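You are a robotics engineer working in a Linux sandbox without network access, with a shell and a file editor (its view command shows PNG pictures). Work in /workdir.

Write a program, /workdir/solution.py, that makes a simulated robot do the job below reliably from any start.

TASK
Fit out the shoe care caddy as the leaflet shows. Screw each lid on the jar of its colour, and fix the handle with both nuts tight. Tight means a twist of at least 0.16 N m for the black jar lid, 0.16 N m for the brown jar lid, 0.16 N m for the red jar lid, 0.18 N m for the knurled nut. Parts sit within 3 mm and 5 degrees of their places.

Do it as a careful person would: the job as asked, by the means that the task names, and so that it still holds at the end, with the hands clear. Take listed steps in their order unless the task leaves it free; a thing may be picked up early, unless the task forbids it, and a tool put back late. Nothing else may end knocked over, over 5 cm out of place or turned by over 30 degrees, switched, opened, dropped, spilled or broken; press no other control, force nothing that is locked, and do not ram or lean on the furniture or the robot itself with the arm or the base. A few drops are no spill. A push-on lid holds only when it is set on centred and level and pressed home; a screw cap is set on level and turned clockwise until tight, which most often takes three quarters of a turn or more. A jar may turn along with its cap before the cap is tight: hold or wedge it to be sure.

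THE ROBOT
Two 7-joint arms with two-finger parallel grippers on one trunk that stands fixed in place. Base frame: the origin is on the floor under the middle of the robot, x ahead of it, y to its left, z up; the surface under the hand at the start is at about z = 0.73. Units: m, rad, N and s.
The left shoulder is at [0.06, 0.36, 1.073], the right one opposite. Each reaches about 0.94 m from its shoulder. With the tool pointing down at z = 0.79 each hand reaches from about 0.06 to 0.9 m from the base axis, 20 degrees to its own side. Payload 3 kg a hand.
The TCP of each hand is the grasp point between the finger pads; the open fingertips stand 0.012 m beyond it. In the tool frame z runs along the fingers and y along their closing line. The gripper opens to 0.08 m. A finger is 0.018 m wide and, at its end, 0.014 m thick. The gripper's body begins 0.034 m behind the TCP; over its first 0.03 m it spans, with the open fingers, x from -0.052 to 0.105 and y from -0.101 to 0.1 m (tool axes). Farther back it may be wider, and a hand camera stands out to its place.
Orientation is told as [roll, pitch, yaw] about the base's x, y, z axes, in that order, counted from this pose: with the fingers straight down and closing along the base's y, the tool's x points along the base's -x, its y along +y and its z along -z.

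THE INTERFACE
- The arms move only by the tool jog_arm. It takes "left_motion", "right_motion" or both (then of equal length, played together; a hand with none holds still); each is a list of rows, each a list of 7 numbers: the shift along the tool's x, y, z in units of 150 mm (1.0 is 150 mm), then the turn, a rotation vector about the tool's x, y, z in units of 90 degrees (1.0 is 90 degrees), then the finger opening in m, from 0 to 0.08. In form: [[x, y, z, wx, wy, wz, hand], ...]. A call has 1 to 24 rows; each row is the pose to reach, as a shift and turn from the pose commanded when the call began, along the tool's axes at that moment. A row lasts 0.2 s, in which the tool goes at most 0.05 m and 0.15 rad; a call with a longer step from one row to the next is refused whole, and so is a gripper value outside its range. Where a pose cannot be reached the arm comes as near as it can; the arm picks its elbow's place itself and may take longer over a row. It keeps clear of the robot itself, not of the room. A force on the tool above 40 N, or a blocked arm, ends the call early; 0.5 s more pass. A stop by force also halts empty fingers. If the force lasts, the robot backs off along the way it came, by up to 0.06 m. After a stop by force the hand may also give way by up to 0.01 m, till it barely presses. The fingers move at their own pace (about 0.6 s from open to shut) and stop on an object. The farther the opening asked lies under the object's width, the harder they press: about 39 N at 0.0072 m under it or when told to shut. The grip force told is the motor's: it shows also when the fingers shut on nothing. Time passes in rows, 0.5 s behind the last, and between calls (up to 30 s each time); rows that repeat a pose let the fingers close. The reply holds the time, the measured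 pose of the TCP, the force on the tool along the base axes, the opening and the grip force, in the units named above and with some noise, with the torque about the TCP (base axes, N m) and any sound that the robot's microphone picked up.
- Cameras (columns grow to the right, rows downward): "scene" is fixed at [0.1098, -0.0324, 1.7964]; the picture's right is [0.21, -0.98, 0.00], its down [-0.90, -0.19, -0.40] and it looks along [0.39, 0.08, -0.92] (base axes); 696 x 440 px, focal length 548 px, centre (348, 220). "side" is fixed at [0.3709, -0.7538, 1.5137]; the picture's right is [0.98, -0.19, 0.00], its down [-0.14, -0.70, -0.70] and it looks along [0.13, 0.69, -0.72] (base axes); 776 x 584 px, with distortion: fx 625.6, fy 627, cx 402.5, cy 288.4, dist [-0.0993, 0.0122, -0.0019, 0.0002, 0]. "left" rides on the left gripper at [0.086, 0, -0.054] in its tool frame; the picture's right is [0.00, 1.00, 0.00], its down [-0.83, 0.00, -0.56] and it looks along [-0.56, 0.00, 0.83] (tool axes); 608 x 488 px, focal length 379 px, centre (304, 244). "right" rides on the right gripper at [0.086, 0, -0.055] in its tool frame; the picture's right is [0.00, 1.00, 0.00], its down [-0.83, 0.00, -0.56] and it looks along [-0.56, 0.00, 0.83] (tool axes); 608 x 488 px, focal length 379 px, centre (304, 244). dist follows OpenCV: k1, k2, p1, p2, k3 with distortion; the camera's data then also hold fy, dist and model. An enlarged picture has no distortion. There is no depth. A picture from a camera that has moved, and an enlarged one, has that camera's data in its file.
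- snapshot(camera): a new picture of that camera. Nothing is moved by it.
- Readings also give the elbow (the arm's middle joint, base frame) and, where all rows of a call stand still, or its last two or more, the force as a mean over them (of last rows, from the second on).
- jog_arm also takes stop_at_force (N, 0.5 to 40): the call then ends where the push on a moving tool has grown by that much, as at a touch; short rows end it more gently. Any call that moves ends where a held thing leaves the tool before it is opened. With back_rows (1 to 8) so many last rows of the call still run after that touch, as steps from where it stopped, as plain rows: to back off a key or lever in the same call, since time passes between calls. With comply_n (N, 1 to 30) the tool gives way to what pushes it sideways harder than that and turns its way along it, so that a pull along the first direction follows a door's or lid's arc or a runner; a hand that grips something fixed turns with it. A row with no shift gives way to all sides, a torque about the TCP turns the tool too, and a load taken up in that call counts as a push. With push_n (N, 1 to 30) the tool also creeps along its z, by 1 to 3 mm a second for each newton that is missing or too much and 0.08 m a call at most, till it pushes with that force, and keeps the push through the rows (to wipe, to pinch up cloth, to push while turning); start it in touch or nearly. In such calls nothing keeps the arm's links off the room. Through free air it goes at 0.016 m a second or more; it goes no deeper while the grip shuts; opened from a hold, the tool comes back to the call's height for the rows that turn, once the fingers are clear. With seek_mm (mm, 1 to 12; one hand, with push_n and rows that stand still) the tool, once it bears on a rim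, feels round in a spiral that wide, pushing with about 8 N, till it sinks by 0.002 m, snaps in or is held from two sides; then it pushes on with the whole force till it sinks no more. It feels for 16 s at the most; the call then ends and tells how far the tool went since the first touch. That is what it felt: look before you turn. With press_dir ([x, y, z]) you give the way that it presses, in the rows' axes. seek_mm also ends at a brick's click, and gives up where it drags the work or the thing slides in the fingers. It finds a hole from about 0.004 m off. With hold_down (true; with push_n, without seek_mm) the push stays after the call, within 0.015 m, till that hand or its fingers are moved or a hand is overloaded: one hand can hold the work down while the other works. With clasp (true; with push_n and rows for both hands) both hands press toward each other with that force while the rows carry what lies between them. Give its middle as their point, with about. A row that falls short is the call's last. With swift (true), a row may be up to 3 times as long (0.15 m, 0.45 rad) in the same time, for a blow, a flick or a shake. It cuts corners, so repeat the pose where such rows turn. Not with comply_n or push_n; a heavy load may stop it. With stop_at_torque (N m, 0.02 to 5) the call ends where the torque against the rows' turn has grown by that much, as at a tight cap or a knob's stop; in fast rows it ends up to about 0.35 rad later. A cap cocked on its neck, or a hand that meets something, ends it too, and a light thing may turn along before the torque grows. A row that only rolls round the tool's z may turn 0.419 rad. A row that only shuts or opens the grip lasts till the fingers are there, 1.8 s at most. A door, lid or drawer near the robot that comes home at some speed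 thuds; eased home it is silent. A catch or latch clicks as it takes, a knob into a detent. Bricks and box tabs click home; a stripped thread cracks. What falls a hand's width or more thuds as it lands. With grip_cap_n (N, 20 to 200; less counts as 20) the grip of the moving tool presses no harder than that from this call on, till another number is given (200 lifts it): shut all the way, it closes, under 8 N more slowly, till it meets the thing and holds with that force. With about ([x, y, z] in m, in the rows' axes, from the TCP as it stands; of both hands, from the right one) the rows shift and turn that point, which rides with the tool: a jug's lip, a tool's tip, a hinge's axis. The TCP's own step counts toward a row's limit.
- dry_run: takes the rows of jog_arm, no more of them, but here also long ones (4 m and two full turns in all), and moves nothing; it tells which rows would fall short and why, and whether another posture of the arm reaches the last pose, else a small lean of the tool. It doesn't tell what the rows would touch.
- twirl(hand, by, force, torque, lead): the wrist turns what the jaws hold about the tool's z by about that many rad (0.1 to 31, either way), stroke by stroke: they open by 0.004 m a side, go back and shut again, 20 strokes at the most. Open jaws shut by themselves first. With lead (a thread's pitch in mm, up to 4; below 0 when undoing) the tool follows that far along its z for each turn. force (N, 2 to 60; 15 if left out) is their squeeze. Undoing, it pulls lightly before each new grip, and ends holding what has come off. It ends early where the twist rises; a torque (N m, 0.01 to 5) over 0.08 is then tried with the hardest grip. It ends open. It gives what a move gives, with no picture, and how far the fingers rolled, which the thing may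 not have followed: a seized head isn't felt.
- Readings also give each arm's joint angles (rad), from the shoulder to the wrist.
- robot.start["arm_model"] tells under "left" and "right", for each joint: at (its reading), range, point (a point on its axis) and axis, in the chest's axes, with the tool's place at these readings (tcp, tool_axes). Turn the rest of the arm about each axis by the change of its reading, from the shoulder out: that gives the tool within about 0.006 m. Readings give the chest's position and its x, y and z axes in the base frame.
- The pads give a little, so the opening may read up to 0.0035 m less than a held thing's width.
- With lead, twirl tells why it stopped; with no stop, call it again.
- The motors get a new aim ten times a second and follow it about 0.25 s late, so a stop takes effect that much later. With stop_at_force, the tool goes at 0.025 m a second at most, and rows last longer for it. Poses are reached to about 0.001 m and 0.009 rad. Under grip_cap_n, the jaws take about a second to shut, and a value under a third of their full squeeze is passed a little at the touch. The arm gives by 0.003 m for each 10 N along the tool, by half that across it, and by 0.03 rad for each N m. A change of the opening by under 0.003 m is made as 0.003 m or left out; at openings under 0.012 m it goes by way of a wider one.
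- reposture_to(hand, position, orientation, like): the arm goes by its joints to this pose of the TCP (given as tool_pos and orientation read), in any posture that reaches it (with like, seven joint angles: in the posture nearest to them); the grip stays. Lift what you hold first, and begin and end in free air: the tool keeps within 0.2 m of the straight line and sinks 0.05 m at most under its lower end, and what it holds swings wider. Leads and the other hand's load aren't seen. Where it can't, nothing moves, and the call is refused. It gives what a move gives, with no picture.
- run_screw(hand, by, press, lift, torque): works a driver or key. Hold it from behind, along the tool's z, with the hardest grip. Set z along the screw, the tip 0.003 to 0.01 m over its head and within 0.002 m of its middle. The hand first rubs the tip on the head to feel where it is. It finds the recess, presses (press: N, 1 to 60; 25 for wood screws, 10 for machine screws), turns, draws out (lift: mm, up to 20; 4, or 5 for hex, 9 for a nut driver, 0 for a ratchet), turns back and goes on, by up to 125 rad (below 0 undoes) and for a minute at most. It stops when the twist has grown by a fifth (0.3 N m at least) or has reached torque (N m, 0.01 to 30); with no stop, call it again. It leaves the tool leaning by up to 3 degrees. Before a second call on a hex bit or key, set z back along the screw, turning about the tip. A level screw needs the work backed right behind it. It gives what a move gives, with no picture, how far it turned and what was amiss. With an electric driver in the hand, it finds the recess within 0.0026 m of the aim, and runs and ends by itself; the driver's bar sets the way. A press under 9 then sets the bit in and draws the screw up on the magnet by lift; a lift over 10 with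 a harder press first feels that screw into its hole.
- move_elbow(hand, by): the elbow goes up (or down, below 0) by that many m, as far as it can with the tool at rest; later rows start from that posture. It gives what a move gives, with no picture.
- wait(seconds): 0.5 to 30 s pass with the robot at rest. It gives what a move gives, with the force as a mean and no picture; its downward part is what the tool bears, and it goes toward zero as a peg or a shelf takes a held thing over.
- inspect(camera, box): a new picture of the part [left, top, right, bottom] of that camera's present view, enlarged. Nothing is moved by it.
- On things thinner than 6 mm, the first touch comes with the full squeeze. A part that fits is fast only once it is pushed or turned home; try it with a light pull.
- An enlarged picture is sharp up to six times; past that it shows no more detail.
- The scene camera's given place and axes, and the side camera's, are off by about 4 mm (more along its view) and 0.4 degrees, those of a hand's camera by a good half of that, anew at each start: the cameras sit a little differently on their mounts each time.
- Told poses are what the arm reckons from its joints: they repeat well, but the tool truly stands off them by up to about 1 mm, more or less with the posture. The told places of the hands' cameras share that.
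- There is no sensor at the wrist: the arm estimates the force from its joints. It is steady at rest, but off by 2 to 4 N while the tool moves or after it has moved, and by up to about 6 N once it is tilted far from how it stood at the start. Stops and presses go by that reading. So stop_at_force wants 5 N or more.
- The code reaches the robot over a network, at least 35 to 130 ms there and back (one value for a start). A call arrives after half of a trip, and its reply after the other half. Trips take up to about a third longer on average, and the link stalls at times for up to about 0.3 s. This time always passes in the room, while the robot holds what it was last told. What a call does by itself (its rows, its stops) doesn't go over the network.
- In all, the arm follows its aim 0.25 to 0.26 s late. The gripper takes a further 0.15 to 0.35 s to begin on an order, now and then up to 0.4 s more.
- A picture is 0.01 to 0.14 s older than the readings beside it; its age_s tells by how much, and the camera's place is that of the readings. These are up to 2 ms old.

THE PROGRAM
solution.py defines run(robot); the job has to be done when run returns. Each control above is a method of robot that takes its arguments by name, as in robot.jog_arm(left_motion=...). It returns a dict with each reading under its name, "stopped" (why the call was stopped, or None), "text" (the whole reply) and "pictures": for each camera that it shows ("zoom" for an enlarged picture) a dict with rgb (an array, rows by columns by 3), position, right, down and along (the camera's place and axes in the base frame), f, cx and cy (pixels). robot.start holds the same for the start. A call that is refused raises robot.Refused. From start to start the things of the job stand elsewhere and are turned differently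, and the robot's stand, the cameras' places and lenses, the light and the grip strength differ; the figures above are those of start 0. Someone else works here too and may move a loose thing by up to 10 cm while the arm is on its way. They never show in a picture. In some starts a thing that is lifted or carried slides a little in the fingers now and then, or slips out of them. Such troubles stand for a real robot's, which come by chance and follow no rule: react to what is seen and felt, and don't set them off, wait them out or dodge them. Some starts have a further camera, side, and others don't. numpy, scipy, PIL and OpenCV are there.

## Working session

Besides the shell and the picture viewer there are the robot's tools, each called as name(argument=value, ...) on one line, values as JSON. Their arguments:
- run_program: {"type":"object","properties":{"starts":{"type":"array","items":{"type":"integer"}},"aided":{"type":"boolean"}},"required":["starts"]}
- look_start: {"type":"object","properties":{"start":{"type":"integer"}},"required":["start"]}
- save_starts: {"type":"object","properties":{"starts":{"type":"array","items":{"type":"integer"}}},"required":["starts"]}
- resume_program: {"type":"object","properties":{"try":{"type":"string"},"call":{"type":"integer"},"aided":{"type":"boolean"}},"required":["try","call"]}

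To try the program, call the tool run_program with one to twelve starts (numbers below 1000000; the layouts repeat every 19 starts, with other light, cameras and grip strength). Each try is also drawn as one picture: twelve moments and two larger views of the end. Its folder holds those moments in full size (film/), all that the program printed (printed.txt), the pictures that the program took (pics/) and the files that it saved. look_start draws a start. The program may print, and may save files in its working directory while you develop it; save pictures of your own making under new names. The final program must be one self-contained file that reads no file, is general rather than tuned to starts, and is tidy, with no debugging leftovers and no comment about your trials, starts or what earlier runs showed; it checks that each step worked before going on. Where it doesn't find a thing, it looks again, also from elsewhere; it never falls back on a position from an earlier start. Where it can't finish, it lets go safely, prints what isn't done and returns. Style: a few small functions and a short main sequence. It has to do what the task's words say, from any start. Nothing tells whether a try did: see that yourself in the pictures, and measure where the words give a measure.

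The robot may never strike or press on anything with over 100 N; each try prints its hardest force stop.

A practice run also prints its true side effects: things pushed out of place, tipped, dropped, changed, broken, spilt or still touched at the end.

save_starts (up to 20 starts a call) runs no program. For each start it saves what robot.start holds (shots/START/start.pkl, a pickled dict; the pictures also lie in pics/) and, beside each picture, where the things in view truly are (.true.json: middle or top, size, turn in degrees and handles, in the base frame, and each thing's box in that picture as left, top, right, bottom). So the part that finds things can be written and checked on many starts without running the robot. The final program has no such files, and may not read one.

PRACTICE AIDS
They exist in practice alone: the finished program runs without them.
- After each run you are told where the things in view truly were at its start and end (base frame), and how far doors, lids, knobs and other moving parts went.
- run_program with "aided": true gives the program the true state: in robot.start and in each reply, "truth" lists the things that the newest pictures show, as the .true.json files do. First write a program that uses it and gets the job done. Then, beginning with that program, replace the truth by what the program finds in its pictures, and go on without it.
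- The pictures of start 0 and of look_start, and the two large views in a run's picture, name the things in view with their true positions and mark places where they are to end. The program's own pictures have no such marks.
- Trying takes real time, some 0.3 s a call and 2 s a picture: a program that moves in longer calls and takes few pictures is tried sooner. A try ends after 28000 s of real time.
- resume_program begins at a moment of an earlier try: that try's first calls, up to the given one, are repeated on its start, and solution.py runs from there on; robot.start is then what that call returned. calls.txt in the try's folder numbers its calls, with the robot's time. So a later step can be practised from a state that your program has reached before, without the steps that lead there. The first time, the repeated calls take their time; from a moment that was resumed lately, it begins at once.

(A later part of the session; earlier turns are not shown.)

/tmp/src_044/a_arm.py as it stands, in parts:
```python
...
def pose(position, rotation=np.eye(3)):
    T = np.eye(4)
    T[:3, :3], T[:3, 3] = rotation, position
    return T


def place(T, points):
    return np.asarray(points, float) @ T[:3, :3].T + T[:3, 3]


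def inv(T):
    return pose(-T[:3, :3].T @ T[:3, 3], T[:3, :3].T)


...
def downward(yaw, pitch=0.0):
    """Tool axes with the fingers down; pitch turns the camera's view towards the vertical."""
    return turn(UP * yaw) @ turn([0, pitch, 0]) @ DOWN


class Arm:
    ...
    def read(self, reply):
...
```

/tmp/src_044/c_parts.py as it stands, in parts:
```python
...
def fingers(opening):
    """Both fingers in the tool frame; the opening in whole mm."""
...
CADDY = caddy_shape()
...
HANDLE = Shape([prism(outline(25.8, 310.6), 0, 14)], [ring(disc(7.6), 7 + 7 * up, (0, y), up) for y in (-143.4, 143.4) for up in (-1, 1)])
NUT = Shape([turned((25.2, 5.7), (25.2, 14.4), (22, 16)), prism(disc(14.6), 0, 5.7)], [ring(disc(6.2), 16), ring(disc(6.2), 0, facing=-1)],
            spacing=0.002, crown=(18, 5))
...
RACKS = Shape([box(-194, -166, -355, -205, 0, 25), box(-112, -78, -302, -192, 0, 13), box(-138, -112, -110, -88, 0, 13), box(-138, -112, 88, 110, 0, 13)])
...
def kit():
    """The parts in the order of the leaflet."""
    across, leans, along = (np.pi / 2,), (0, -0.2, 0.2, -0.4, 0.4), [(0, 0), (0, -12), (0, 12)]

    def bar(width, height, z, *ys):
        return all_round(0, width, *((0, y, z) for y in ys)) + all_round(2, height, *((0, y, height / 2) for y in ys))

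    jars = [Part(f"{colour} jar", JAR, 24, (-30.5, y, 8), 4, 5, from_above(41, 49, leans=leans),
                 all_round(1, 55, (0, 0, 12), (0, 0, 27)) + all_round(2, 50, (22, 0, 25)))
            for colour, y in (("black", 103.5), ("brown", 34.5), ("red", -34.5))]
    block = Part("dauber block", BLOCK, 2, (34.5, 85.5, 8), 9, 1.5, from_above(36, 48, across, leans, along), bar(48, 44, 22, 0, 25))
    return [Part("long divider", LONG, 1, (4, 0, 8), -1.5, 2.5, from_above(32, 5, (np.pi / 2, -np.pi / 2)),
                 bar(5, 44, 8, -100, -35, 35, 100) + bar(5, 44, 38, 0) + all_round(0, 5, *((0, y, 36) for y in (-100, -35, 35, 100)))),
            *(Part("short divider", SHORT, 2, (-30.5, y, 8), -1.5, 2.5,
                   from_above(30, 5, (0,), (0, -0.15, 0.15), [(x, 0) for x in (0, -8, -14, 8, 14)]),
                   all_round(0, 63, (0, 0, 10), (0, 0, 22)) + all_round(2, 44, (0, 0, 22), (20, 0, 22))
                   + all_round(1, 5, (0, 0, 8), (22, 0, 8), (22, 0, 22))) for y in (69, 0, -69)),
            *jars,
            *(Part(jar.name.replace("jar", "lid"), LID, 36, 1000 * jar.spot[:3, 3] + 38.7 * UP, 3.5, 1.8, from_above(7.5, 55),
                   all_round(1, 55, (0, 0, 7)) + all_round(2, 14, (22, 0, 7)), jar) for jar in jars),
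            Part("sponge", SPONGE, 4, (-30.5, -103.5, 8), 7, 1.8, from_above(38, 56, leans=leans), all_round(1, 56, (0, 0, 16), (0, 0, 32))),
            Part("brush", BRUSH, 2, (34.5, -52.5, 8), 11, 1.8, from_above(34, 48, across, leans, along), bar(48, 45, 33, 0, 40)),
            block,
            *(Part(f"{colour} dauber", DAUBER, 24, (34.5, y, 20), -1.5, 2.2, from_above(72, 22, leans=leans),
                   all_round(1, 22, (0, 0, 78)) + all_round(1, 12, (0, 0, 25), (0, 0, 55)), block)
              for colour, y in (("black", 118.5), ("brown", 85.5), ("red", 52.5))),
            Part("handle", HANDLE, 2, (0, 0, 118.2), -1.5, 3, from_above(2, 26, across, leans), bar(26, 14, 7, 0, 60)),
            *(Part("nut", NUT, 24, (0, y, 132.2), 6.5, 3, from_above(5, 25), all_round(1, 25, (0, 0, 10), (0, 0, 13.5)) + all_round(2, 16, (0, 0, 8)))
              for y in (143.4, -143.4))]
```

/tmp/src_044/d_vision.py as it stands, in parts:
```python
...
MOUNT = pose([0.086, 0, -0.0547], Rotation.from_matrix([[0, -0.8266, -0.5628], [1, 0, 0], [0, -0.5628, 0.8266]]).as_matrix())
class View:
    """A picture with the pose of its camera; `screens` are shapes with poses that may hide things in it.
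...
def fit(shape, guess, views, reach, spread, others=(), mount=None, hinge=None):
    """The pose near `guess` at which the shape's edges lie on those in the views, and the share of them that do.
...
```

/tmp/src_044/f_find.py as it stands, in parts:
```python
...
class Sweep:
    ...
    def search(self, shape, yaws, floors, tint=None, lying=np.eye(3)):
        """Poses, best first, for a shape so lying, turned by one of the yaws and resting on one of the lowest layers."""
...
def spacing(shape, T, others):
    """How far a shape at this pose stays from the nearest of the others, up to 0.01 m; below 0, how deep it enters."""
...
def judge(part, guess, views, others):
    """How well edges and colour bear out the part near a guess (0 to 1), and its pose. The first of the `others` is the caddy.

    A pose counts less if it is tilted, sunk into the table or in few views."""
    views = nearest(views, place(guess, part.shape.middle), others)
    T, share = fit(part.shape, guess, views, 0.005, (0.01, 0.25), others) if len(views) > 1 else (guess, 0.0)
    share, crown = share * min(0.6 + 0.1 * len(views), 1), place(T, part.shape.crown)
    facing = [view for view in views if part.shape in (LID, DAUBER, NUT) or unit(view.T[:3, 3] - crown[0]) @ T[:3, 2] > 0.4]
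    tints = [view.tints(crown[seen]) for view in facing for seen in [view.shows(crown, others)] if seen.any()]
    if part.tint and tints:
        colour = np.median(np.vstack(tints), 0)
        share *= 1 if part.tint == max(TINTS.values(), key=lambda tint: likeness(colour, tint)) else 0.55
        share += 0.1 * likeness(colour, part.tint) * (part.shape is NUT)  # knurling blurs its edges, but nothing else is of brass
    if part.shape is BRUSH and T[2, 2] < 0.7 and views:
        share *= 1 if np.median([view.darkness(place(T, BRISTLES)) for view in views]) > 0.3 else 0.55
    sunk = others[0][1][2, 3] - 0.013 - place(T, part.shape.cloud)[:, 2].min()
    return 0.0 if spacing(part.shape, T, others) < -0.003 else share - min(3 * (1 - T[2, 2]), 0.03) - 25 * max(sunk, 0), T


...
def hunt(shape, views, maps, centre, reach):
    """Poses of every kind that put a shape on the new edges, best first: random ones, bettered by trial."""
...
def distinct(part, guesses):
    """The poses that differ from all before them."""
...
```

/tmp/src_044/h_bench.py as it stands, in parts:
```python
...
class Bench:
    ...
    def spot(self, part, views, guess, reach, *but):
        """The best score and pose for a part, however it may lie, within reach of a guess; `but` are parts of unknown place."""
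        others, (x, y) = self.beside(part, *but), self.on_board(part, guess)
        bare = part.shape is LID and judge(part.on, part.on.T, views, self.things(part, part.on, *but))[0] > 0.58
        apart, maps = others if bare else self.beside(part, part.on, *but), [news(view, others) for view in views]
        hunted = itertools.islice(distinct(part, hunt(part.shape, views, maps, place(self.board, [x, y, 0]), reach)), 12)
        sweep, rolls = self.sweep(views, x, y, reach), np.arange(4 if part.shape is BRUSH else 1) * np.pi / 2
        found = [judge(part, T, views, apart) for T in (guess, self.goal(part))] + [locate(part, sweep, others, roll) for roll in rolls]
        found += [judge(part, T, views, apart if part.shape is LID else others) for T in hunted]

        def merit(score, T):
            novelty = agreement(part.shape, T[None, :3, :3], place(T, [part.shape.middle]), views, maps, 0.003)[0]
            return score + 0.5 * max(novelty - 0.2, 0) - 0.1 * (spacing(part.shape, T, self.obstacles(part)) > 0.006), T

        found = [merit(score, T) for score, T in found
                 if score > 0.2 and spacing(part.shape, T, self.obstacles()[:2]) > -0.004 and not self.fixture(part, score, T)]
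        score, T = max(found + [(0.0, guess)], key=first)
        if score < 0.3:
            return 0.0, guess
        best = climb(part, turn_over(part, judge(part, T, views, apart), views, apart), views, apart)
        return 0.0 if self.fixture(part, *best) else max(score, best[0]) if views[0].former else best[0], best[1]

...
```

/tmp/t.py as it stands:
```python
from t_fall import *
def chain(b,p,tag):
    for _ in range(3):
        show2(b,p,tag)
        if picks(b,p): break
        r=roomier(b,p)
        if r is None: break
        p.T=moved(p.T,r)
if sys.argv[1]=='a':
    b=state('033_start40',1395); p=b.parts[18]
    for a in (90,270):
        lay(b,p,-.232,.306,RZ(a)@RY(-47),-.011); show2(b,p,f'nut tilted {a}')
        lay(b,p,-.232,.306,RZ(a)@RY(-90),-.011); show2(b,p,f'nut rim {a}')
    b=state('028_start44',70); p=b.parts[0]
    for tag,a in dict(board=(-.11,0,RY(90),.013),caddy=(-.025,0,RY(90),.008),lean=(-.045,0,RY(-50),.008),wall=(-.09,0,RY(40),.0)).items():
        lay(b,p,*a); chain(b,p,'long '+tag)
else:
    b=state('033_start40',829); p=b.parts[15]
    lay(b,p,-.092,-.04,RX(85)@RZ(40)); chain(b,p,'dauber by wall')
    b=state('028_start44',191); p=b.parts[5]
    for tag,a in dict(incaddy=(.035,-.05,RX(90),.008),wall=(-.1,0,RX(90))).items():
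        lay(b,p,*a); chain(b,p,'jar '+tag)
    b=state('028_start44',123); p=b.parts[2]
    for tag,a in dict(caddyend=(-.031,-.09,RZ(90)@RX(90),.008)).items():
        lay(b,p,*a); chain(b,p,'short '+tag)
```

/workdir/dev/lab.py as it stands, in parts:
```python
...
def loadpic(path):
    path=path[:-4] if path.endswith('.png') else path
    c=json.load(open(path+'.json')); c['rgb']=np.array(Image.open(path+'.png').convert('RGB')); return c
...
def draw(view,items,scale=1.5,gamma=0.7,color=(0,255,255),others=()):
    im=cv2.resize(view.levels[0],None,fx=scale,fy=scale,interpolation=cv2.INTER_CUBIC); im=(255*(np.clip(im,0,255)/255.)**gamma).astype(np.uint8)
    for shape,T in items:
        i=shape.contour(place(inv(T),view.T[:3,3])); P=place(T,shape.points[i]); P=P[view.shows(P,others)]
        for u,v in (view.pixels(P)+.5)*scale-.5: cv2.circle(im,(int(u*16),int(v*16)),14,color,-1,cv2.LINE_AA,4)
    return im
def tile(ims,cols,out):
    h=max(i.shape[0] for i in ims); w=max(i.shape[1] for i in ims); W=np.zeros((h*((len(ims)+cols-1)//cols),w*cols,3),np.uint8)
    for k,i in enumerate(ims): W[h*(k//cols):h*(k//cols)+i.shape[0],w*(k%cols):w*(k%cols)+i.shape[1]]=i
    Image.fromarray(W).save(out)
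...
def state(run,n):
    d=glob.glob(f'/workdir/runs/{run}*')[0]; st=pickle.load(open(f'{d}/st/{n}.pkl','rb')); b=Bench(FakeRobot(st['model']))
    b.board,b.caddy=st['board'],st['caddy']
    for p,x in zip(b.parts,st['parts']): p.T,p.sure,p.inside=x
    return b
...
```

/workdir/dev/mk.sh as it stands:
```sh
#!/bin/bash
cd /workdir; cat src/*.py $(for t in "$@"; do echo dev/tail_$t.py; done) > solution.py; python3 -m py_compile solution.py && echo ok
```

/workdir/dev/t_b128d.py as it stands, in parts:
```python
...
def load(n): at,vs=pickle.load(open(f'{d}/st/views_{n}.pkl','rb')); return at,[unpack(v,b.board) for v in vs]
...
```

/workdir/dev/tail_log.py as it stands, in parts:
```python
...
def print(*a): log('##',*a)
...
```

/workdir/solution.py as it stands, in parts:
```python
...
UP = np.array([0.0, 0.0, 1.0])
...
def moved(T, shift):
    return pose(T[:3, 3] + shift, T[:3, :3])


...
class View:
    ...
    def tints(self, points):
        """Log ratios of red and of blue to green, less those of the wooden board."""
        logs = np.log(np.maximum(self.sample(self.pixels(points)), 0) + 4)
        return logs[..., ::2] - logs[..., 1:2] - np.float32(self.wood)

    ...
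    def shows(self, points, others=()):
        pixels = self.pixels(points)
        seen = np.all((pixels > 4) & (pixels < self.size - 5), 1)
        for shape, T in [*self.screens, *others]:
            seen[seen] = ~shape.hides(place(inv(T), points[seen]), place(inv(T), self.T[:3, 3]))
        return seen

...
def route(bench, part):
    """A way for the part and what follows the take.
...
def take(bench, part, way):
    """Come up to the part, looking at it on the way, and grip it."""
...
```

View /tmp/p.png

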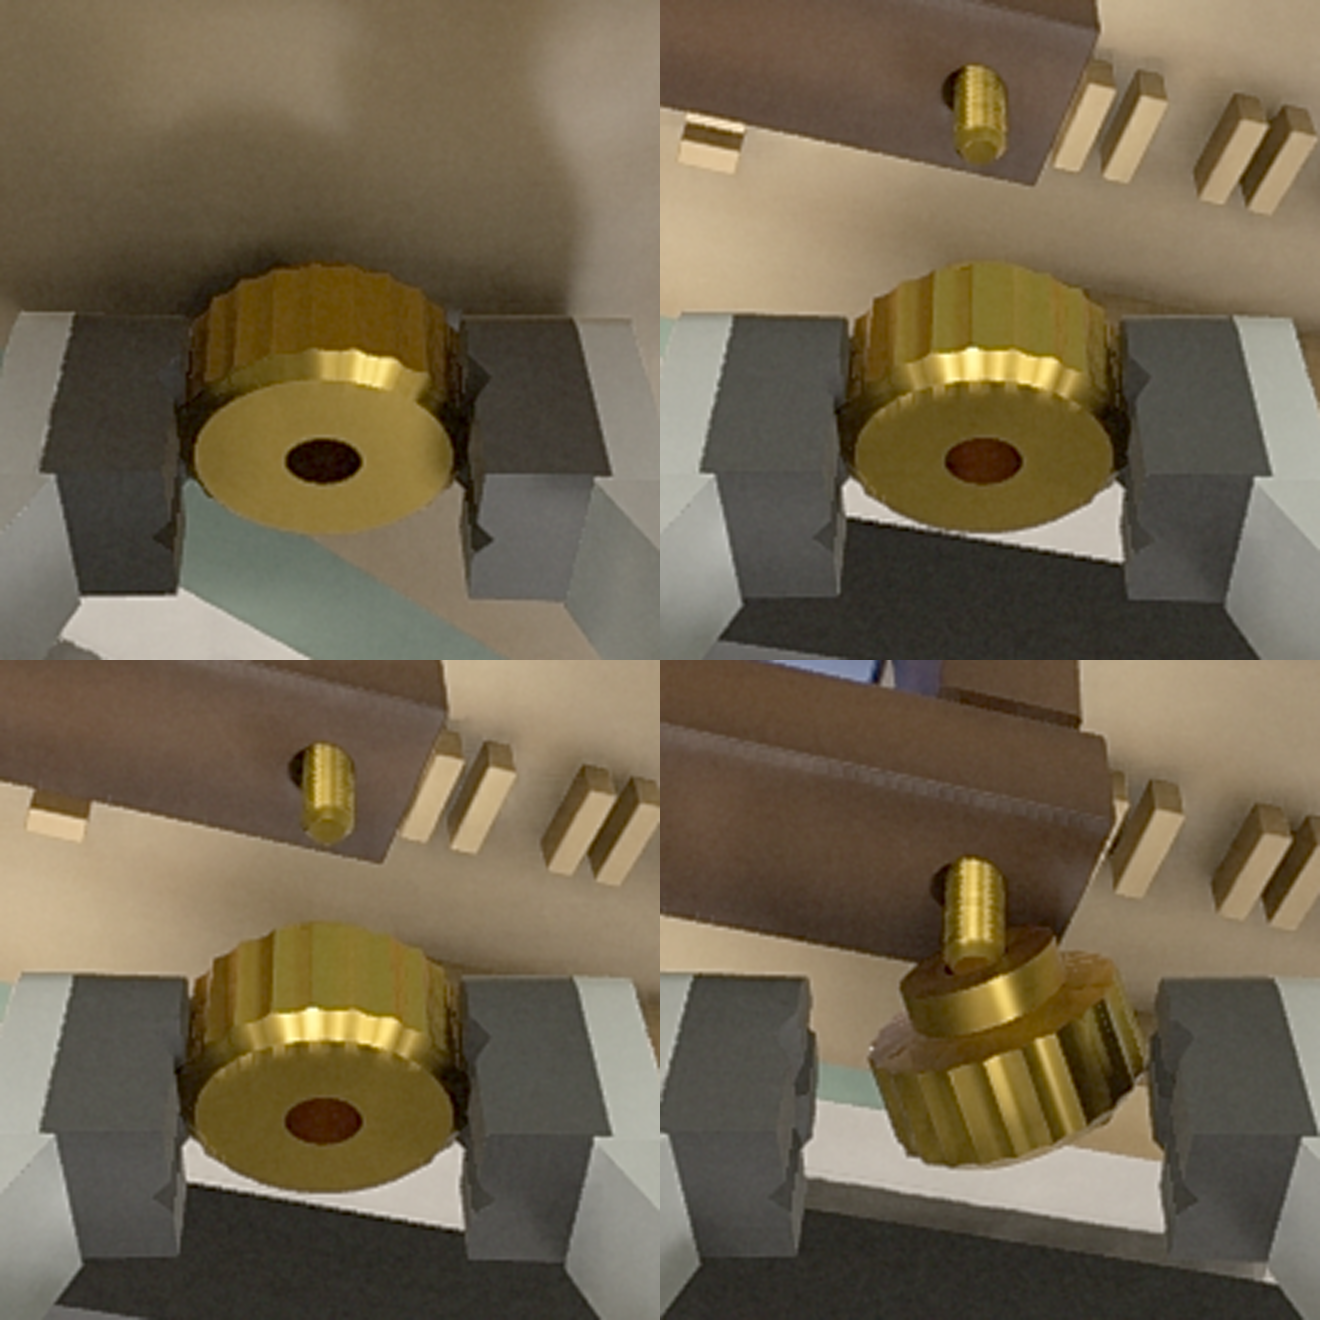

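```bash
cd /workdir; sed -n '/== nut left insert cost=1.8/,/twirl/p' runs/043_start128/log.txt | cut -c1-190 | tail -32; python3 - <<'E'
import glob,re,numpy as np
for f in sorted(glob.glob('/workdir/runs/0[34]*/log.txt')):
    L=open(f).read().split('\n'); out=[]
    for i,l in enumerate(L):
        if l.startswith('== nut') and 'insert' in l:
            seg=[]
            for m in L[i+1:i+80]:
                if m.startswith('==') or 'twirl' in m: break
                seg.append(m)
            j=[k for k,m in enumerate(seg) if "'stop_at_force': 10" in m]
            if not j: continue
            j=j[0]; z=lambda m:float(re.search(r'\[([^\]]*)\]',m).group(1).split()[2]); F=lambda m:int(re.search(r'F \[([^\]]*)\]',m).group(1).split()[2])
            h=[m.split()[-1] for m in seg if 'height' in m]
            out.append(f"dz={z(seg[j-1])-z(seg[j]):.1f} F={F(seg[j])-F(seg[j-1])} {'STOP' if 'stopped' in seg[j] else ''} {'seek' if any('seek' in m for m in seg) else ''} h={h[:1]}")
    if out: print(f.split('/')[-2],' | '.join(out))
E
```

```text
 #900 look left
 #901 jog_a l t=1630 [442.4 171.7 816.9] [-0.01  0.    0.39] F [ 1 -1  0] op=40.0  
 #902 look left
   fit NUT n=2 r=6 share=0.81 [-0.   0.3  0.  -0.   0.   2.2]
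   fit NUT n=2 r=6 share=0.82 [-0.1  0.2  0.  -4.9  1.4  0.2]
 #903 jog_a l t=1633 [442.8 170.3 757.7] [-0.   -0.    0.39] F [ 0 -2  1] op=40.0 {'stop_at_force': 8} 
 #904 jog_a l t=1635 [442.8 170.2 757.7] [-0.   -0.    0.39] F [ 0 -1  1] op=23.2  
 #905 look left
   fit NUT n=1 r=2 share=0.81 [-0.2 -0.5 -0.4  0.3  0.3  0. ]
   fit NUT n=1 r=6 share=0.82 [ 0.7 -0.6 -0.9  2.8  8.7  0. ]
   arch z [ 58.  58.  58.  93. 102. 103. 164.]
 #906 jog_a l t=1641 [ 513.4 -103.2  859.7] [-0.    0.    0.51] F [ 2 -1  0] op=23.2  
 #907 jog_a l t=1643 [ 570.5 -152.7  920.3] [-0.   -0.    0.53] F [ 1 -1 -1] op=23.2  
 #908 look left
 #909 jog_a l t=1644 [ 569.3 -153.4  921.3] [-0.   -0.    0.53] F [1 0 0] op=23.2  
 #910 look left
   fit NUT n=1 r=2 share=0.84 [ 0.1 -0.   0.   0.2  1.8 -0. ]
   fit NUT n=1 r=6 share=0.85 [ 0.4 -0.1 -0.1  1.5 12.  -0. ]
   fit CADDY n=2 r=2 share=0.79 [-0.3 -0.3  0.   0.6  2.8  0.6]
 #911 jog_a l t=1645 [ 569.2 -154.3  922. ] [0.   0.   0.53] F [ 1 -1  0] op=23.2  
 #912 jog_a l t=1646 [ 568.5 -153.3  908.1] [ 0.   -0.01  0.53] F [ 1 -2  0] op=23.2  
 #913 jog_a l t=1647 [ 569.5 -153.8  909.1] [-0.   -0.    0.53] F [ 0 -2  0] op=23.2  
 #914 jog_a l t=1648 [ 568.6 -153.8  907.8] [0.   0.   0.53] F [ 1 -2  0] op=23.2  
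 #915 jog_a l t=1649 [ 569.3 -153.8  895.7] [ 0.   -0.01  0.53] F [ 0  0 -1] op=23.2 {'stop_at_force': 10} 
 #916 jog_a l t=1651 [ 569.1 -153.6  896.8] [ 0.   -0.01  0.53] F [2 0 1] op=33.2  
 #917 look left
   fit CADDY n=1 r=2 share=0.81 [-0.   0.  -0.1  0.8  0.6  1.1]
   fit NUT n=1 r=4 share=0.82 [-1.  -0.1  0.1 -0.8  1.2 -0. ]
   fit NUT n=1 r=6 share=0.85 [-1.7 -0.6  0.5 -9.1 14.3 -0. ]
   height 6.0
 #918 jog_a l t=1652 [ 569.1 -153.6  896.8] [-0.   -0.    0.53] F [2 0 1] op=33.2  
 #919 twirl l t=1662 [ 570.2 -153.6  895. ] [0.   0.   1.82] F [ 1 -2  1] Tz 0.04 op=37.2 {'by': 5.0} 
032_start30 dz=13.6 F=2 STOP  h=['5.8'] | dz=11.1 F=1   h=['6.6']
033_start40 dz=12.2 F=4   h=['6.0']
034_start96 dz=11.7 F=1   h=['6.0'] | dz=11.3 F=0   h=['6.1']
035_start101 dz=13.4 F=0   h=['5.6'] | dz=12.5 F=0   h=['5.9']
035_start102 dz=13.3 F=-2   h=['5.6'] | dz=12.4 F=-3   h=['5.7']
035_start103 dz=9.1 F=0 STOP  h=[] | dz=11.3 F=-1   h=['6.1']
035_start104 dz=12.1 F=0   h=['5.9'] | dz=13.1 F=-1   h=['6.0']
037_start105 dz=8.2 F=3 STOP seek h=['7.1'] | dz=13.9 F=0   h=['5.8']
037_start106 dz=9.8 F=6   h=['6.3'] | dz=11.6 F=1   h=['6.4']
037_start107 dz=12.9 F=0   h=['5.9'] | dz=10.6 F=-1 STOP  h=['5.5']
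037_start108 dz=12.0 F=1   h=['5.6'] | dz=13.5 F=-1   h=['5.7']
039_start109 dz=11.6 F=-1   h=['5.7'] | dz=13.5 F=-4   h=['5.9']
039_start110 dz=11.1 F=1   h=['6.2'] | dz=12.8 F=-2   h=['5.9']
039_start111 dz=12.1 F=1   h=['5.8'] | dz=13.2 F=-1   h=['5.6']
039_start112 dz=10.7 F=1   h=['6.5'] | dz=11.0 F=0   h=['6.2']
039_start113 dz=12.1 F=1   h=['5.5'] | dz=11.2 F=1   h=['6.0']
039_start114 dz=11.5 F=1   h=['6.0'] | dz=10.6 F=1   h=['6.5']
039_start115 dz=13.1 F=1   h=['5.8'] | dz=12.8 F=-2   h=['5.9']
041_start117 dz=12.4 F=1   h=['6.2'] | dz=8.1 F=4 STOP seek h=['5.7']
041_start118 dz=10.8 F=1   h=['5.9'] | dz=11.7 F=1   h=['5.8']
041_start119 dz=11.9 F=1   h=['6.1'] | dz=12.9 F=0   h=['5.7']
041_start120 dz=10.7 F=1   h=['6.0'] | dz=12.8 F=-4   h=['5.7']
041_start121 dz=12.7 F=1   h=['5.7'] | dz=12.4 F=0   h=['5.8']
041_start122 dz=12.7 F=0   h=['6.2']
042_start123 dz=10.7 F=0 STOP  h=['6.6'] | dz=13.5 F=0   h=['5.8']
042_start124 dz=10.7 F=-1   h=['6.1'] | dz=10.9 F=-1   h=['6.1']
042_start125 dz=11.8 F=-1   h=['5.8'] | dz=13.2 F=-1   h=['5.7']
042_start126 dz=10.4 F=0 STOP  h=['5.7'] | dz=11.7 F=-1   h=['6.1']
042_start127 dz=11.8 F=-1   h=['5.9'] | dz=13.6 F=1   h=['6.0']
042_start132 dz=13.2 F=-1   h=['6.3'] | dz=11.8 F=1   h=['6.1']
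042_start141 dz=13.8 F=-3   h=['5.8']
043_start128 dz=12.8 F=2   h=['5.8'] | dz=12.1 F=-1   h=['6.0']
```

```bash
cd /workdir/dev; export PYTHONPATH=.:$PYTHONPATH OMP_NUM_THREADS=1; ls ../runs/044_start134/pics | grep png | sort -n | head -32 | tr '\n' ' '; cat > t_n134.py <<'E'
from lab import *
D='/workdir/runs/044_start134/pics/'
def V(n,corr=np.eye(4),op=80):
    v=View(loadpic(glob.glob(f'{D}{n:03d}_*.png')[0]),corr); v.screens=[(fingers(op),v.told@inv(MOUNT))]; return v
nums=sorted(int(os.path.basename(f).split('_')[0]) for f in glob.glob(D+'*_right.png'))
vs=[V(n) for n in nums[2:7]]
board=pose([.568,-.059,.741]); sp=(0.01,0.01,0.004,0.002,0.002,0.03)
board,sh=fit(CADDY,fit(CADDY,board,vs,.004,sp)[0],vs,.003,sp,mount=(.002,.004)); corr=inv(vs[0].told)@vs[0].T
if __name__=='__main__':
    print(sh,board[:3,3])
    vs=[V(n,corr,23) for n in (862,864)]
    others=[(HANDLE,board@pose([0,0,.1182]))]
    caddy,sh=fit(CADDY,board,vs,.004,(.004,.004,.0005,.002,.002,.02),others); print(sh,caddy[:3,3]); stud=place(caddy,[0,-.1434,.1422]); print('stud',stud)
    for n in (859,862,864,871):
        v=V(n,corr,23 if n<870 else 33); T=v.told@inv(MOUNT); 
        S,sh=fit(NUT,T@inv(pose([0,0,.017],downward(0))),[v],.003,(.002,.002,.002,.02,.02,.02)); print(n,(T[:3,3]-stud)*1000,'nut',(S[:3,3]-stud)*1000,S[:3,2],sh,'held',(inv(T)@S)[:3,3]*1000)
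E
python3 t_n134.py; grep -n "== nut" ../runs/035_start103/log.txt; sed -n '/== nut.*insert/,/##/p' ../runs/035_start103/log.txt | head -40 | tail -16 | cut -c1-200; for r in 037_start105 041_start117; do grep -B4 -A8 "seek" ../runs/$r/log.txt | grep -A12 -B4 "op=23.*seek" | tail -13| cut -c1-260; done
```

```text
000_left.png 000_right.png 000_scene.png 000_side.png 008_right.png 012_right.png 015_right.png 019_right.png 022_right.png 026_right.png 030_right.png 033_right.png 037_right.png 040_right.png 044_right.png 051_left.png 055_left.png 058_left.png 062_left.png 065_left.png 069_left.png 072_left.png 076_left.png 079_left.png 083_left.png 092_right.png 094_right.png 098_right.png 102_right.png 104_right.png 113_right.png 115_right.png 0.8510515780963477 [ 0.5682 -0.0602  0.7401]
0.715530152446198 [ 0.5679 -0.0583  0.74  ]
stud [ 0.5683 -0.2013  0.8826]
859 [-186.638   142.286  -124.0138] nut [-186.8616  142.2284 -142.2856] [ 0.0024 -0.0032  1.    ] 0.845405274651015 held [-0.111  -0.0333 18.2729]
862 [ 0.4946 -0.5084 41.2193] nut [ 0.5732 -0.4712 23.0728] [-0.0066  0.0001  1.    ] 0.8292524178666042 held [ 0.1343 -0.0535 18.1462]
864 [ 2.0911  0.5803 40.0138] nut [ 2.1553  0.7669 21.8413] [-0.0072 -0.0086  0.9999] 0.842952436564836 held [ 0.118  -0.0437 18.1731]
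871 [-0.1099 -1.1787 17.6741] nut [-0.8775 -0.7048  1.5301] [0.0112 0.0027 0.9999] 0.2978728940065087 held [-0.4473 -0.6668 16.1492]
1220:== nut left insert cost=1.9 hold=0.00 w=0.025 take [  -85.   182.    18.    -5.    15. -1320.] put [   -0.   144.   156.     0.    -0. -2880.] 1s
1331:== nut left insert cost=2.3 hold=0.00 w=0.025 take [ -143.   123.    18.    -6.    46. -1058.] put [    0.   142.   156.     2.     2. -2880.] 1s
1779:== nut left pass cost=9.7 hold=1.43 w=0.025 take [ -180.  -274.    22.   -68.  -196. -1605.] put False 98s
1869:== nut None lay cost=inf 8s
1891:== nut None lay cost=inf 8s
1913:== nut right pass cost=11.7 hold=1.85 w=0.025 take [-179. -267.   24.  -69.  120. 1455.] put False 31s
2146:== nut left pass cost=9.7 hold=1.43 w=0.025 take [-180. -282.   26.   12. -195. 1568.] put False 101s
2184:== nut right pass cost=14.3 hold=1.85 w=0.025 take [-180. -276.   28. -536.  567. 1554.] put False 25s
2269:== nut None lay cost=inf 9s
2343:== nut None lay cost=inf 7s
2417:== nut None lay cost=inf 8s
   fit NUT n=1 r=6 share=0.88 [-0.2  0.   0.2 -1.   6.9 -0. ]
   fit CADDY n=2 r=2 share=0.64 [-1.1  0.9  0.   1.1 -0.4 -4.4]
 #785 jog_a l t=1412 [469.  235.2 923.4] [-0.   -0.01 -2.88] F [-1  0  0] op=23.2  
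 #786 jog_a l t=1413 [469.2 236.2 910.2] [-0.   -0.01 -2.88] F [-1  0  0] op=23.2  
 #787 jog_a l t=1414 [467.9 235.5 909.8] [-0.   -0.01 -2.88] F [-1  0  0] op=23.2  
 #788 jog_a l t=1415 [468.  235.4 910.8] [-0.   -0.01 -2.88] F [-1  0  0] op=23.2  
 #789 jog_a l t=1416 [468.9 235.9 901.7] [-0.   -0.01 -2.87] F [0 1 0] op=23.2 {'stop_at_force': 10} stopped in row 4 (left hand): the force on the tool changed by as much as was asked; the commanded 
 #790 jog_a l t=1418 [468.9 236.  901.7] [-0.   -0.01 -2.87] F [0 1 0] op=33.3   heard: thud
 #791 look left
   fit CADDY n=1 r=2 share=0.68 [ 0.4 -0.3 -0.   1.2  0.2  6. ]
   fit NUT n=1 r=4 share=0.18 [-1.   0.5  0.1 -0.   0.1 -0. ]
   fit NUT n=1 r=6 share=0.23 [-1.3 -3.7  4.  -0.4 -5.2  0. ]
## the nut is not where it should be
== nut left insert cost=2.3 hold=0.00 w=0.025 take [ -143.   123.    18.    -6.    46. -1058.] put [    0.   142.   156.     2.     2. -2880.] 1s
 #857 jog_a l t=1564 [339.7 228.1 969.6] [ 0.    0.1  -2.39] F [1 0 0] op=38.9  
 #858 repos l t=1567 [329.6 212.  969.5] [-0.02  0.04 -1.06] F [0 1 0] op=38.9  
 #817 jog_a l t=1324 [618.5  86.1 907. ] [ 0.   -0.    2.88] F [0 2 1] op=23.2  
 #818 jog_a l t=1325 [619.2  84.6 907.1] [ 0.   -0.    2.88] F [1 1 2] op=23.2  
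 #819 jog_a l t=1326 [617.8  85.9 907.7] [ 0.   -0.    2.88] F [1 0 0] op=23.2  
 #820 jog_a l t=1328 [618.7  84.9 899.5] [-0.    0.    2.87] F [1 1 3] op=23.2 {'stop_at_force': 10} stopped in row 4 (left hand): the force on the tool changed by as much as was asked; the commanded pose now li
 #821 jog_a l t=1338 [622.2  88.8 894.8] [ 0.   -0.    2.88] F [0 0 3] op=23.0 {'push_n': 10, 'seek_mm': 3} stopped in row 2 (left hand): it sank and bears again, or is held from two sides; the commanded pose is now th
 #822 jog_a l t=1339 [622.2  88.8 894.8] [ 0.   -0.    2.88] F [0 0 0] op=23.0  
 #823 jog_a l t=1340 [622.2  88.9 895.8] [ 0.   -0.    2.88] F [-1  1  1] op=33.1  
 #824 look left
   fit CADDY n=1 r=2 share=0.35 [ 1.1 -1.   0.   0.2 -0.   7.2]
   fit NUT n=1 r=4 share=0.77 [ 0.1  0.3  0.9  0.1 -0.4  0. ]
   fit NUT n=1 r=6 share=0.78 [ 0.8  0.1  1.3 -0.6 -7.   0. ]
   height 7.1
 #825 jog_a l t=1342 [622.1  88.9 895.8] [ 0.   -0.    2.88] F [-1  1  1] op=33.1  
 #893 jog_a r t=1836 [ 518.4 -249.6  909.7] [-0.  -0.   0.8] F [-1 -1 -2] op=23.0  
 #894 jog_a r t=1837 [ 518.5 -249.7  909.5] [ 0.01 -0.    0.79] F [-1  0 -3] op=23.0  
 #895 jog_a r t=1838 [ 518.3 -249.6  909.4] [-0.   -0.    0.79] F [-1  0 -3] op=23.0  
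 #896 jog_a r t=1839 [ 518.4 -248.8  901.3] [ 0.   -0.01  0.8 ] F [-1  1  1] op=23.0 {'stop_at_force': 10} stopped in row 4 (right hand): the force on the tool changed by as much as was asked; the commanded pose now l
 #897 jog_a r t=1856 [ 512.2 -250.4  896.6] [ 0.   -0.02  0.81] F [-1 -7  8] op=23.0 {'push_n': 10, 'seek_mm': 3} 
 #898 jog_a r t=1857 [ 512.  -250.5  896.7] [ 0.   -0.02  0.79] F [2 1 0] op=23.0  
 #899 jog_a r t=1859 [ 511.4 -250.4  896.4] [ 0.   -0.02  0.79] F [ 0  1 -1] op=31.9  
 #900 look right
   fit CADDY n=1 r=2 share=0.35 [ 0.3  0.6 -0.3  0.7  0.2 -2. ]
   fit NUT n=1 r=4 share=0.87 [ 0.1  0.  -0.  -0.9  1.  -0. ]
   fit NUT n=1 r=6 share=0.88 [-0.2 -0.2  0.1 -6.4  7.6 -0. ]
   height 5.7
 #901 jog_a r t=1860 [ 511.7 -251.2  896.5] [0.   0.   0.79] F [ 0  1 -1] op=31.9  
```

```bash
cd /workdir; python3 - <<'E'
def sub(p,a,b):
    s=open(p).read(); assert s.count(a)==1,(p,a,s.count(a)); open(p,'w').write(s.replace(a,b))
sub('src/h_bench.py','''        hunted = itertools.islice(distinct(part, hunt(part.shape, views, maps, place(self.board, [x, y, 0]), reach)), 12)
''','''        floors = [place(self.board, [x, y, z]) for z in ((0, 0.06) if part.shape is NUT else (0,))]
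        hunted = (T for floor in floors for T in itertools.islice(distinct(part, hunt(part.shape, views, maps, floor, reach)), 12))
''')
sub('src/f_find.py','''    return 0.0 if spacing(part.shape, T, others) < -0.003 else''','''    on_stud = part.shape is NUT and np.linalg.norm((T - others[0][1] @ part.spot)[:3, 3]) < 0.015
    return 0.0 if spacing(part.shape, T, others[int(on_stud):]) < -0.003 else''')
sub('src/c_parts.py','(0, y, 132.2), 6.5, 3,','(0, y, 132.2), 5, 3,')
E
cd dev; export PYTHONPATH=.:$PYTHONPATH OMP_NUM_THREADS=1; cat > mkstate.py <<'E'
from lab import *
D='/workdir/runs/044_start134/'
def V(n,corr=np.eye(4),op=80,wood=(0,0)):
    v=View(loadpic(glob.glob(f'{D}pics/{n:03d}_*.png')[0]),corr,wood=wood); v.screens=[(fingers(op),v.told@inv(MOUNT))]; return v
def pack(v): return dict(told=v.told,T=v.T,f=v.f,centre=v.centre,wood=v.wood,jpg=cv2.imencode('.jpg',v.levels[0].clip(0,255).astype(np.uint8),[cv2.IMWRITE_JPEG_QUALITY,97])[1],fing=v.screens[0][1],op=round(2000*v.screens[0][0].solids[0].corners[:,1].max()/-1))
if __name__=='__main__':
    os.makedirs(D+'st',exist_ok=True); hands=[]; sp=(0.01,0.01,0.004,0.002,0.002,0.03); board=pose([.568,-.059,.741])
    for side,ks in (('right',(22,37)),('left',(55,70))):
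        nums=sorted(int(os.path.basename(f).split('_')[0]) for f in glob.glob(D+f'pics/*_{side}.png'))[1+(side=='right'):][:10]
        vs=[V(n) for n in nums[:5]]
        board,sh=fit(CADDY,fit(CADDY,board,vs,.004,sp)[0],vs,.003,sp,mount=(.002,.004)); corr=inv(vs[0].told)@vs[0].T
        pts=place(board,np.mgrid[-0.2:0.1:0.02,-0.38:0.38:0.02,0:1].reshape(3,-1).T)
        wood=np.median(np.vstack([v.tints(pts[v.shows(pts,[(CADDY,board)])]) for v in vs]),0); hands.append((corr,wood)); print(side,nums,sh)
        for k,ns in zip(ks,(nums[:5],nums[5:])): pickle.dump((None,[pack(V(n,corr,80,wood)) for n in ns]),open(f'{D}st/views_{k}.pkl','wb'))
    caddy,sh=fit(CADDY,board,[V(n,hands[0][0],41) for n in (879,882,885,888,891)],.004,(.004,.004,.0005,.002,.002,.02),[(HANDLE,board@pose([0,0,.1182]))]); print(sh)
    parts=[(caddy@p.spot,True,True) for p in kit()]; parts[-1]=(moved(parts[-1][0],UP*.0095),False,False)
    model=pickle.load(open('/workdir/runs/042_start128/st/70.pkl','rb'))['model']
    st=dict(board=board,caddy=caddy,hands=hands,parts=parts,model=model)
    for n in (70,817): pickle.dump(st,open(f'{D}st/{n}.pkl','wb'))
E
python3 mkstate.py; cat > t_n134b.py <<'E'
from mkstate import *
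b=state('044_start134',817); st=pickle.load(open(D+'st/817.pkl','rb')); nut=b.parts[-1]
def one(ns):
    t=time.time(); vs=[V(n,st['hands'][0][0],41,st['hands'][0][1]) for n in ns]
    for v in vs: v.screens.append((RACKS,b.board))
    s,T=b.spot(nut,vs,nut.T,NUT.radius+.06); r=f'{s:.2f} {(place(inv(b.caddy@nut.spot),T[:3,3])*1000).round(1)} {T[:3,2].round(2)} {time.time()-t:.0f}s'
    tile([draw(v,[(NUT,T)],1) for v in vs],3,'/tmp/p.png'); nut.T=T
    w,step=route(b,nut); return r+f' {step} {w.hand and w.hand.side} {w.cost:.1f} {w.hand and w.take[:3,2].round(2)}'
if __name__=='__main__':
    import multiprocessing as mp
    print(*mp.Pool(2).map(one,[(879,882,885,888,891)]*2,1),sep='\n')
E
python3 t_n134b.py; grep -o '"arm_model"' -c ../solution.py
```

```text
right [12, 15, 19, 22, 26, 30, 33, 37, 40, 44] 0.8510515780963477
left [51, 55, 58, 62, 65, 69, 72, 76, 79, 83] 0.7983069445335716
0.7033731138502012
0.85 [-0.6 -0.2  7.3] [-0.69 -0.53  0.49] 24s stand right 1.8 [ 0.04 -0.04 -1.  ]
0.81 [-0.6 -0.2  7.3] [-0.69 -0.53  0.49] 24s stand right 1.8 [-0.03  0.06 -1.  ]
1
```

View /tmp/p.png

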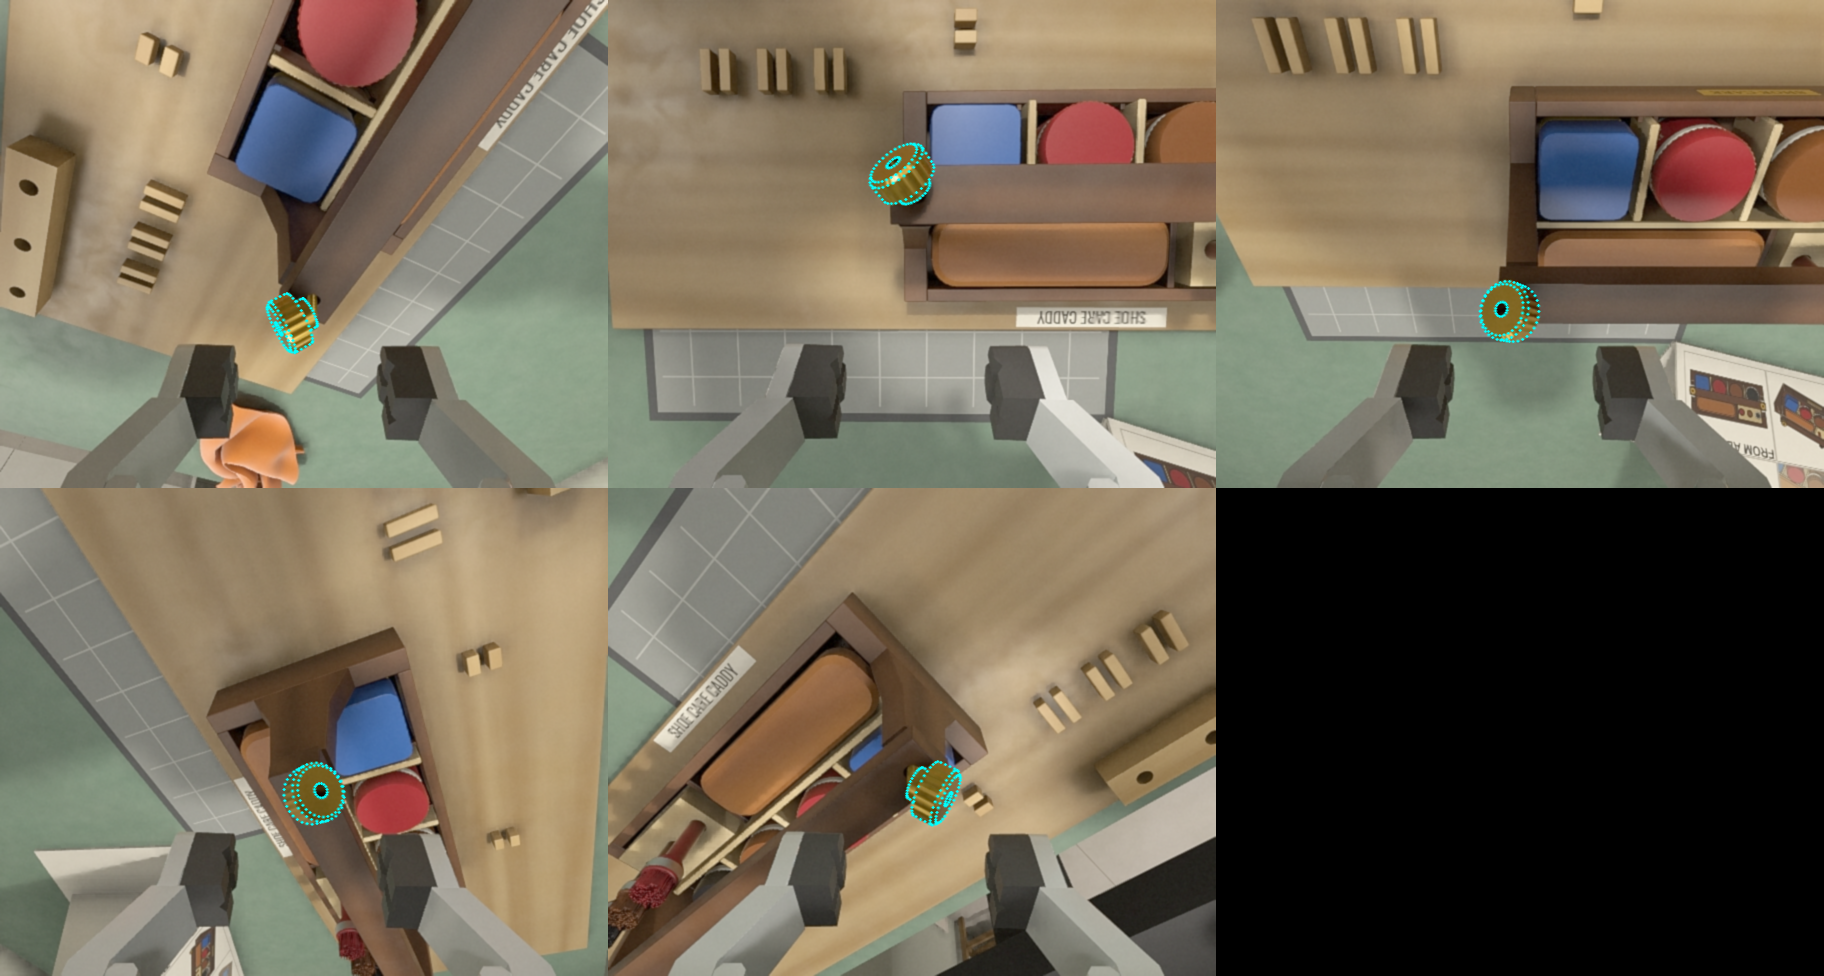

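```bash
cd /workdir; echo 044_start134/st/817.pkl > dev/resume.txt; dev/mk.sh log
```

```text
ok
```

resume_program(try="044_start134", call=817)

```text
start 134: the program ran to its end; ended at 1853 s after 93 calls; force stops 0; side effects: none; picture: runs/045_start134/film.png
truly, at the start (base frame, m): long divider middle [0.441, -0.059, 0.763], turned -90.0 degrees; short divider middle [0.473, -0.264, 0.763], turned -90.0 degrees; short divider middle [0.473, -0.306, 0.763], turned -90.0 degrees; short divider middle [0.473, -0.348, 0.763], turned -90.0 degrees; black cream jar middle [0.63, 0.348, 0.761], turned -96.0 degrees; black cream dauber middle [0.388, -0.284, 0.789], turned -90.0 degrees; brown cream jar middle [0.538, 0.286, 0.766], turned -90.0 degrees; brown cream dauber middle [0.388, -0.339, 0.789], turned -90.0 degrees; red cream jar middle [0.436, 0.271, 0.766], turned -80.0 degrees; red cream dauber middle [0.388, -0.394, 0.789], turned -90.0 degrees; dauber block middle [0.558, -0.304, 0.763], turned -90.0 degrees; shine sponge middle [0.701, -0.067, 0.76], turned 63.0 degrees; horsehair brush middle [0.573, -0.411, 0.763], turned 0.0 degrees; caddy handle middle [0.385, -0.059, 0.748], turned -90.0 degrees; black jar lid middle [0.667, 0.205, 0.748], turned -173.0 degrees; brown jar lid middle [0.528, 0.159, 0.748], turned -105.0 degrees
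truly, at the end (base frame, m): long divider middle [0.566, -0.061, 0.771], turned -91.0 degrees; short divider middle [0.535, 0.009, 0.771], turned -91.0 degrees; short divider middle [0.534, -0.06, 0.771], turned -91.0 degrees; short divider middle [0.532, -0.129, 0.771], turned -91.0 degrees; black cream jar middle [0.536, 0.043, 0.774], turned 116.0 degrees; black cream dauber middle [0.601, 0.057, 0.809], turned -60.0 degrees; brown cream jar middle [0.534, -0.026, 0.774], turned -12.0 degrees; brown cream dauber middle [0.6, 0.023, 0.809], turned -68.0 degrees; red cream jar middle [0.532, -0.096, 0.774], turned -4.0 degrees; red cream dauber middle [0.599, -0.01, 0.809], turned -68.0 degrees; dauber block middle [0.6, 0.023, 0.771], turned -91.0 degrees; shine sponge middle [0.531, -0.165, 0.773], turned -2.0 degrees; horsehair brush middle [0.597, -0.116, 0.771], turned 89.0 degrees; caddy handle middle [0.564, -0.06, 0.866], turned -91.0 degrees; black jar lid middle [0.536, 0.043, 0.795], turned -135.0 degrees; brown jar lid middle [0.534, -0.026, 0.795], turned -162.0 degrees
251s; handle: 0.0/0.0 | nut: 0.0/0.2 | nut: 1.3/0.0
```

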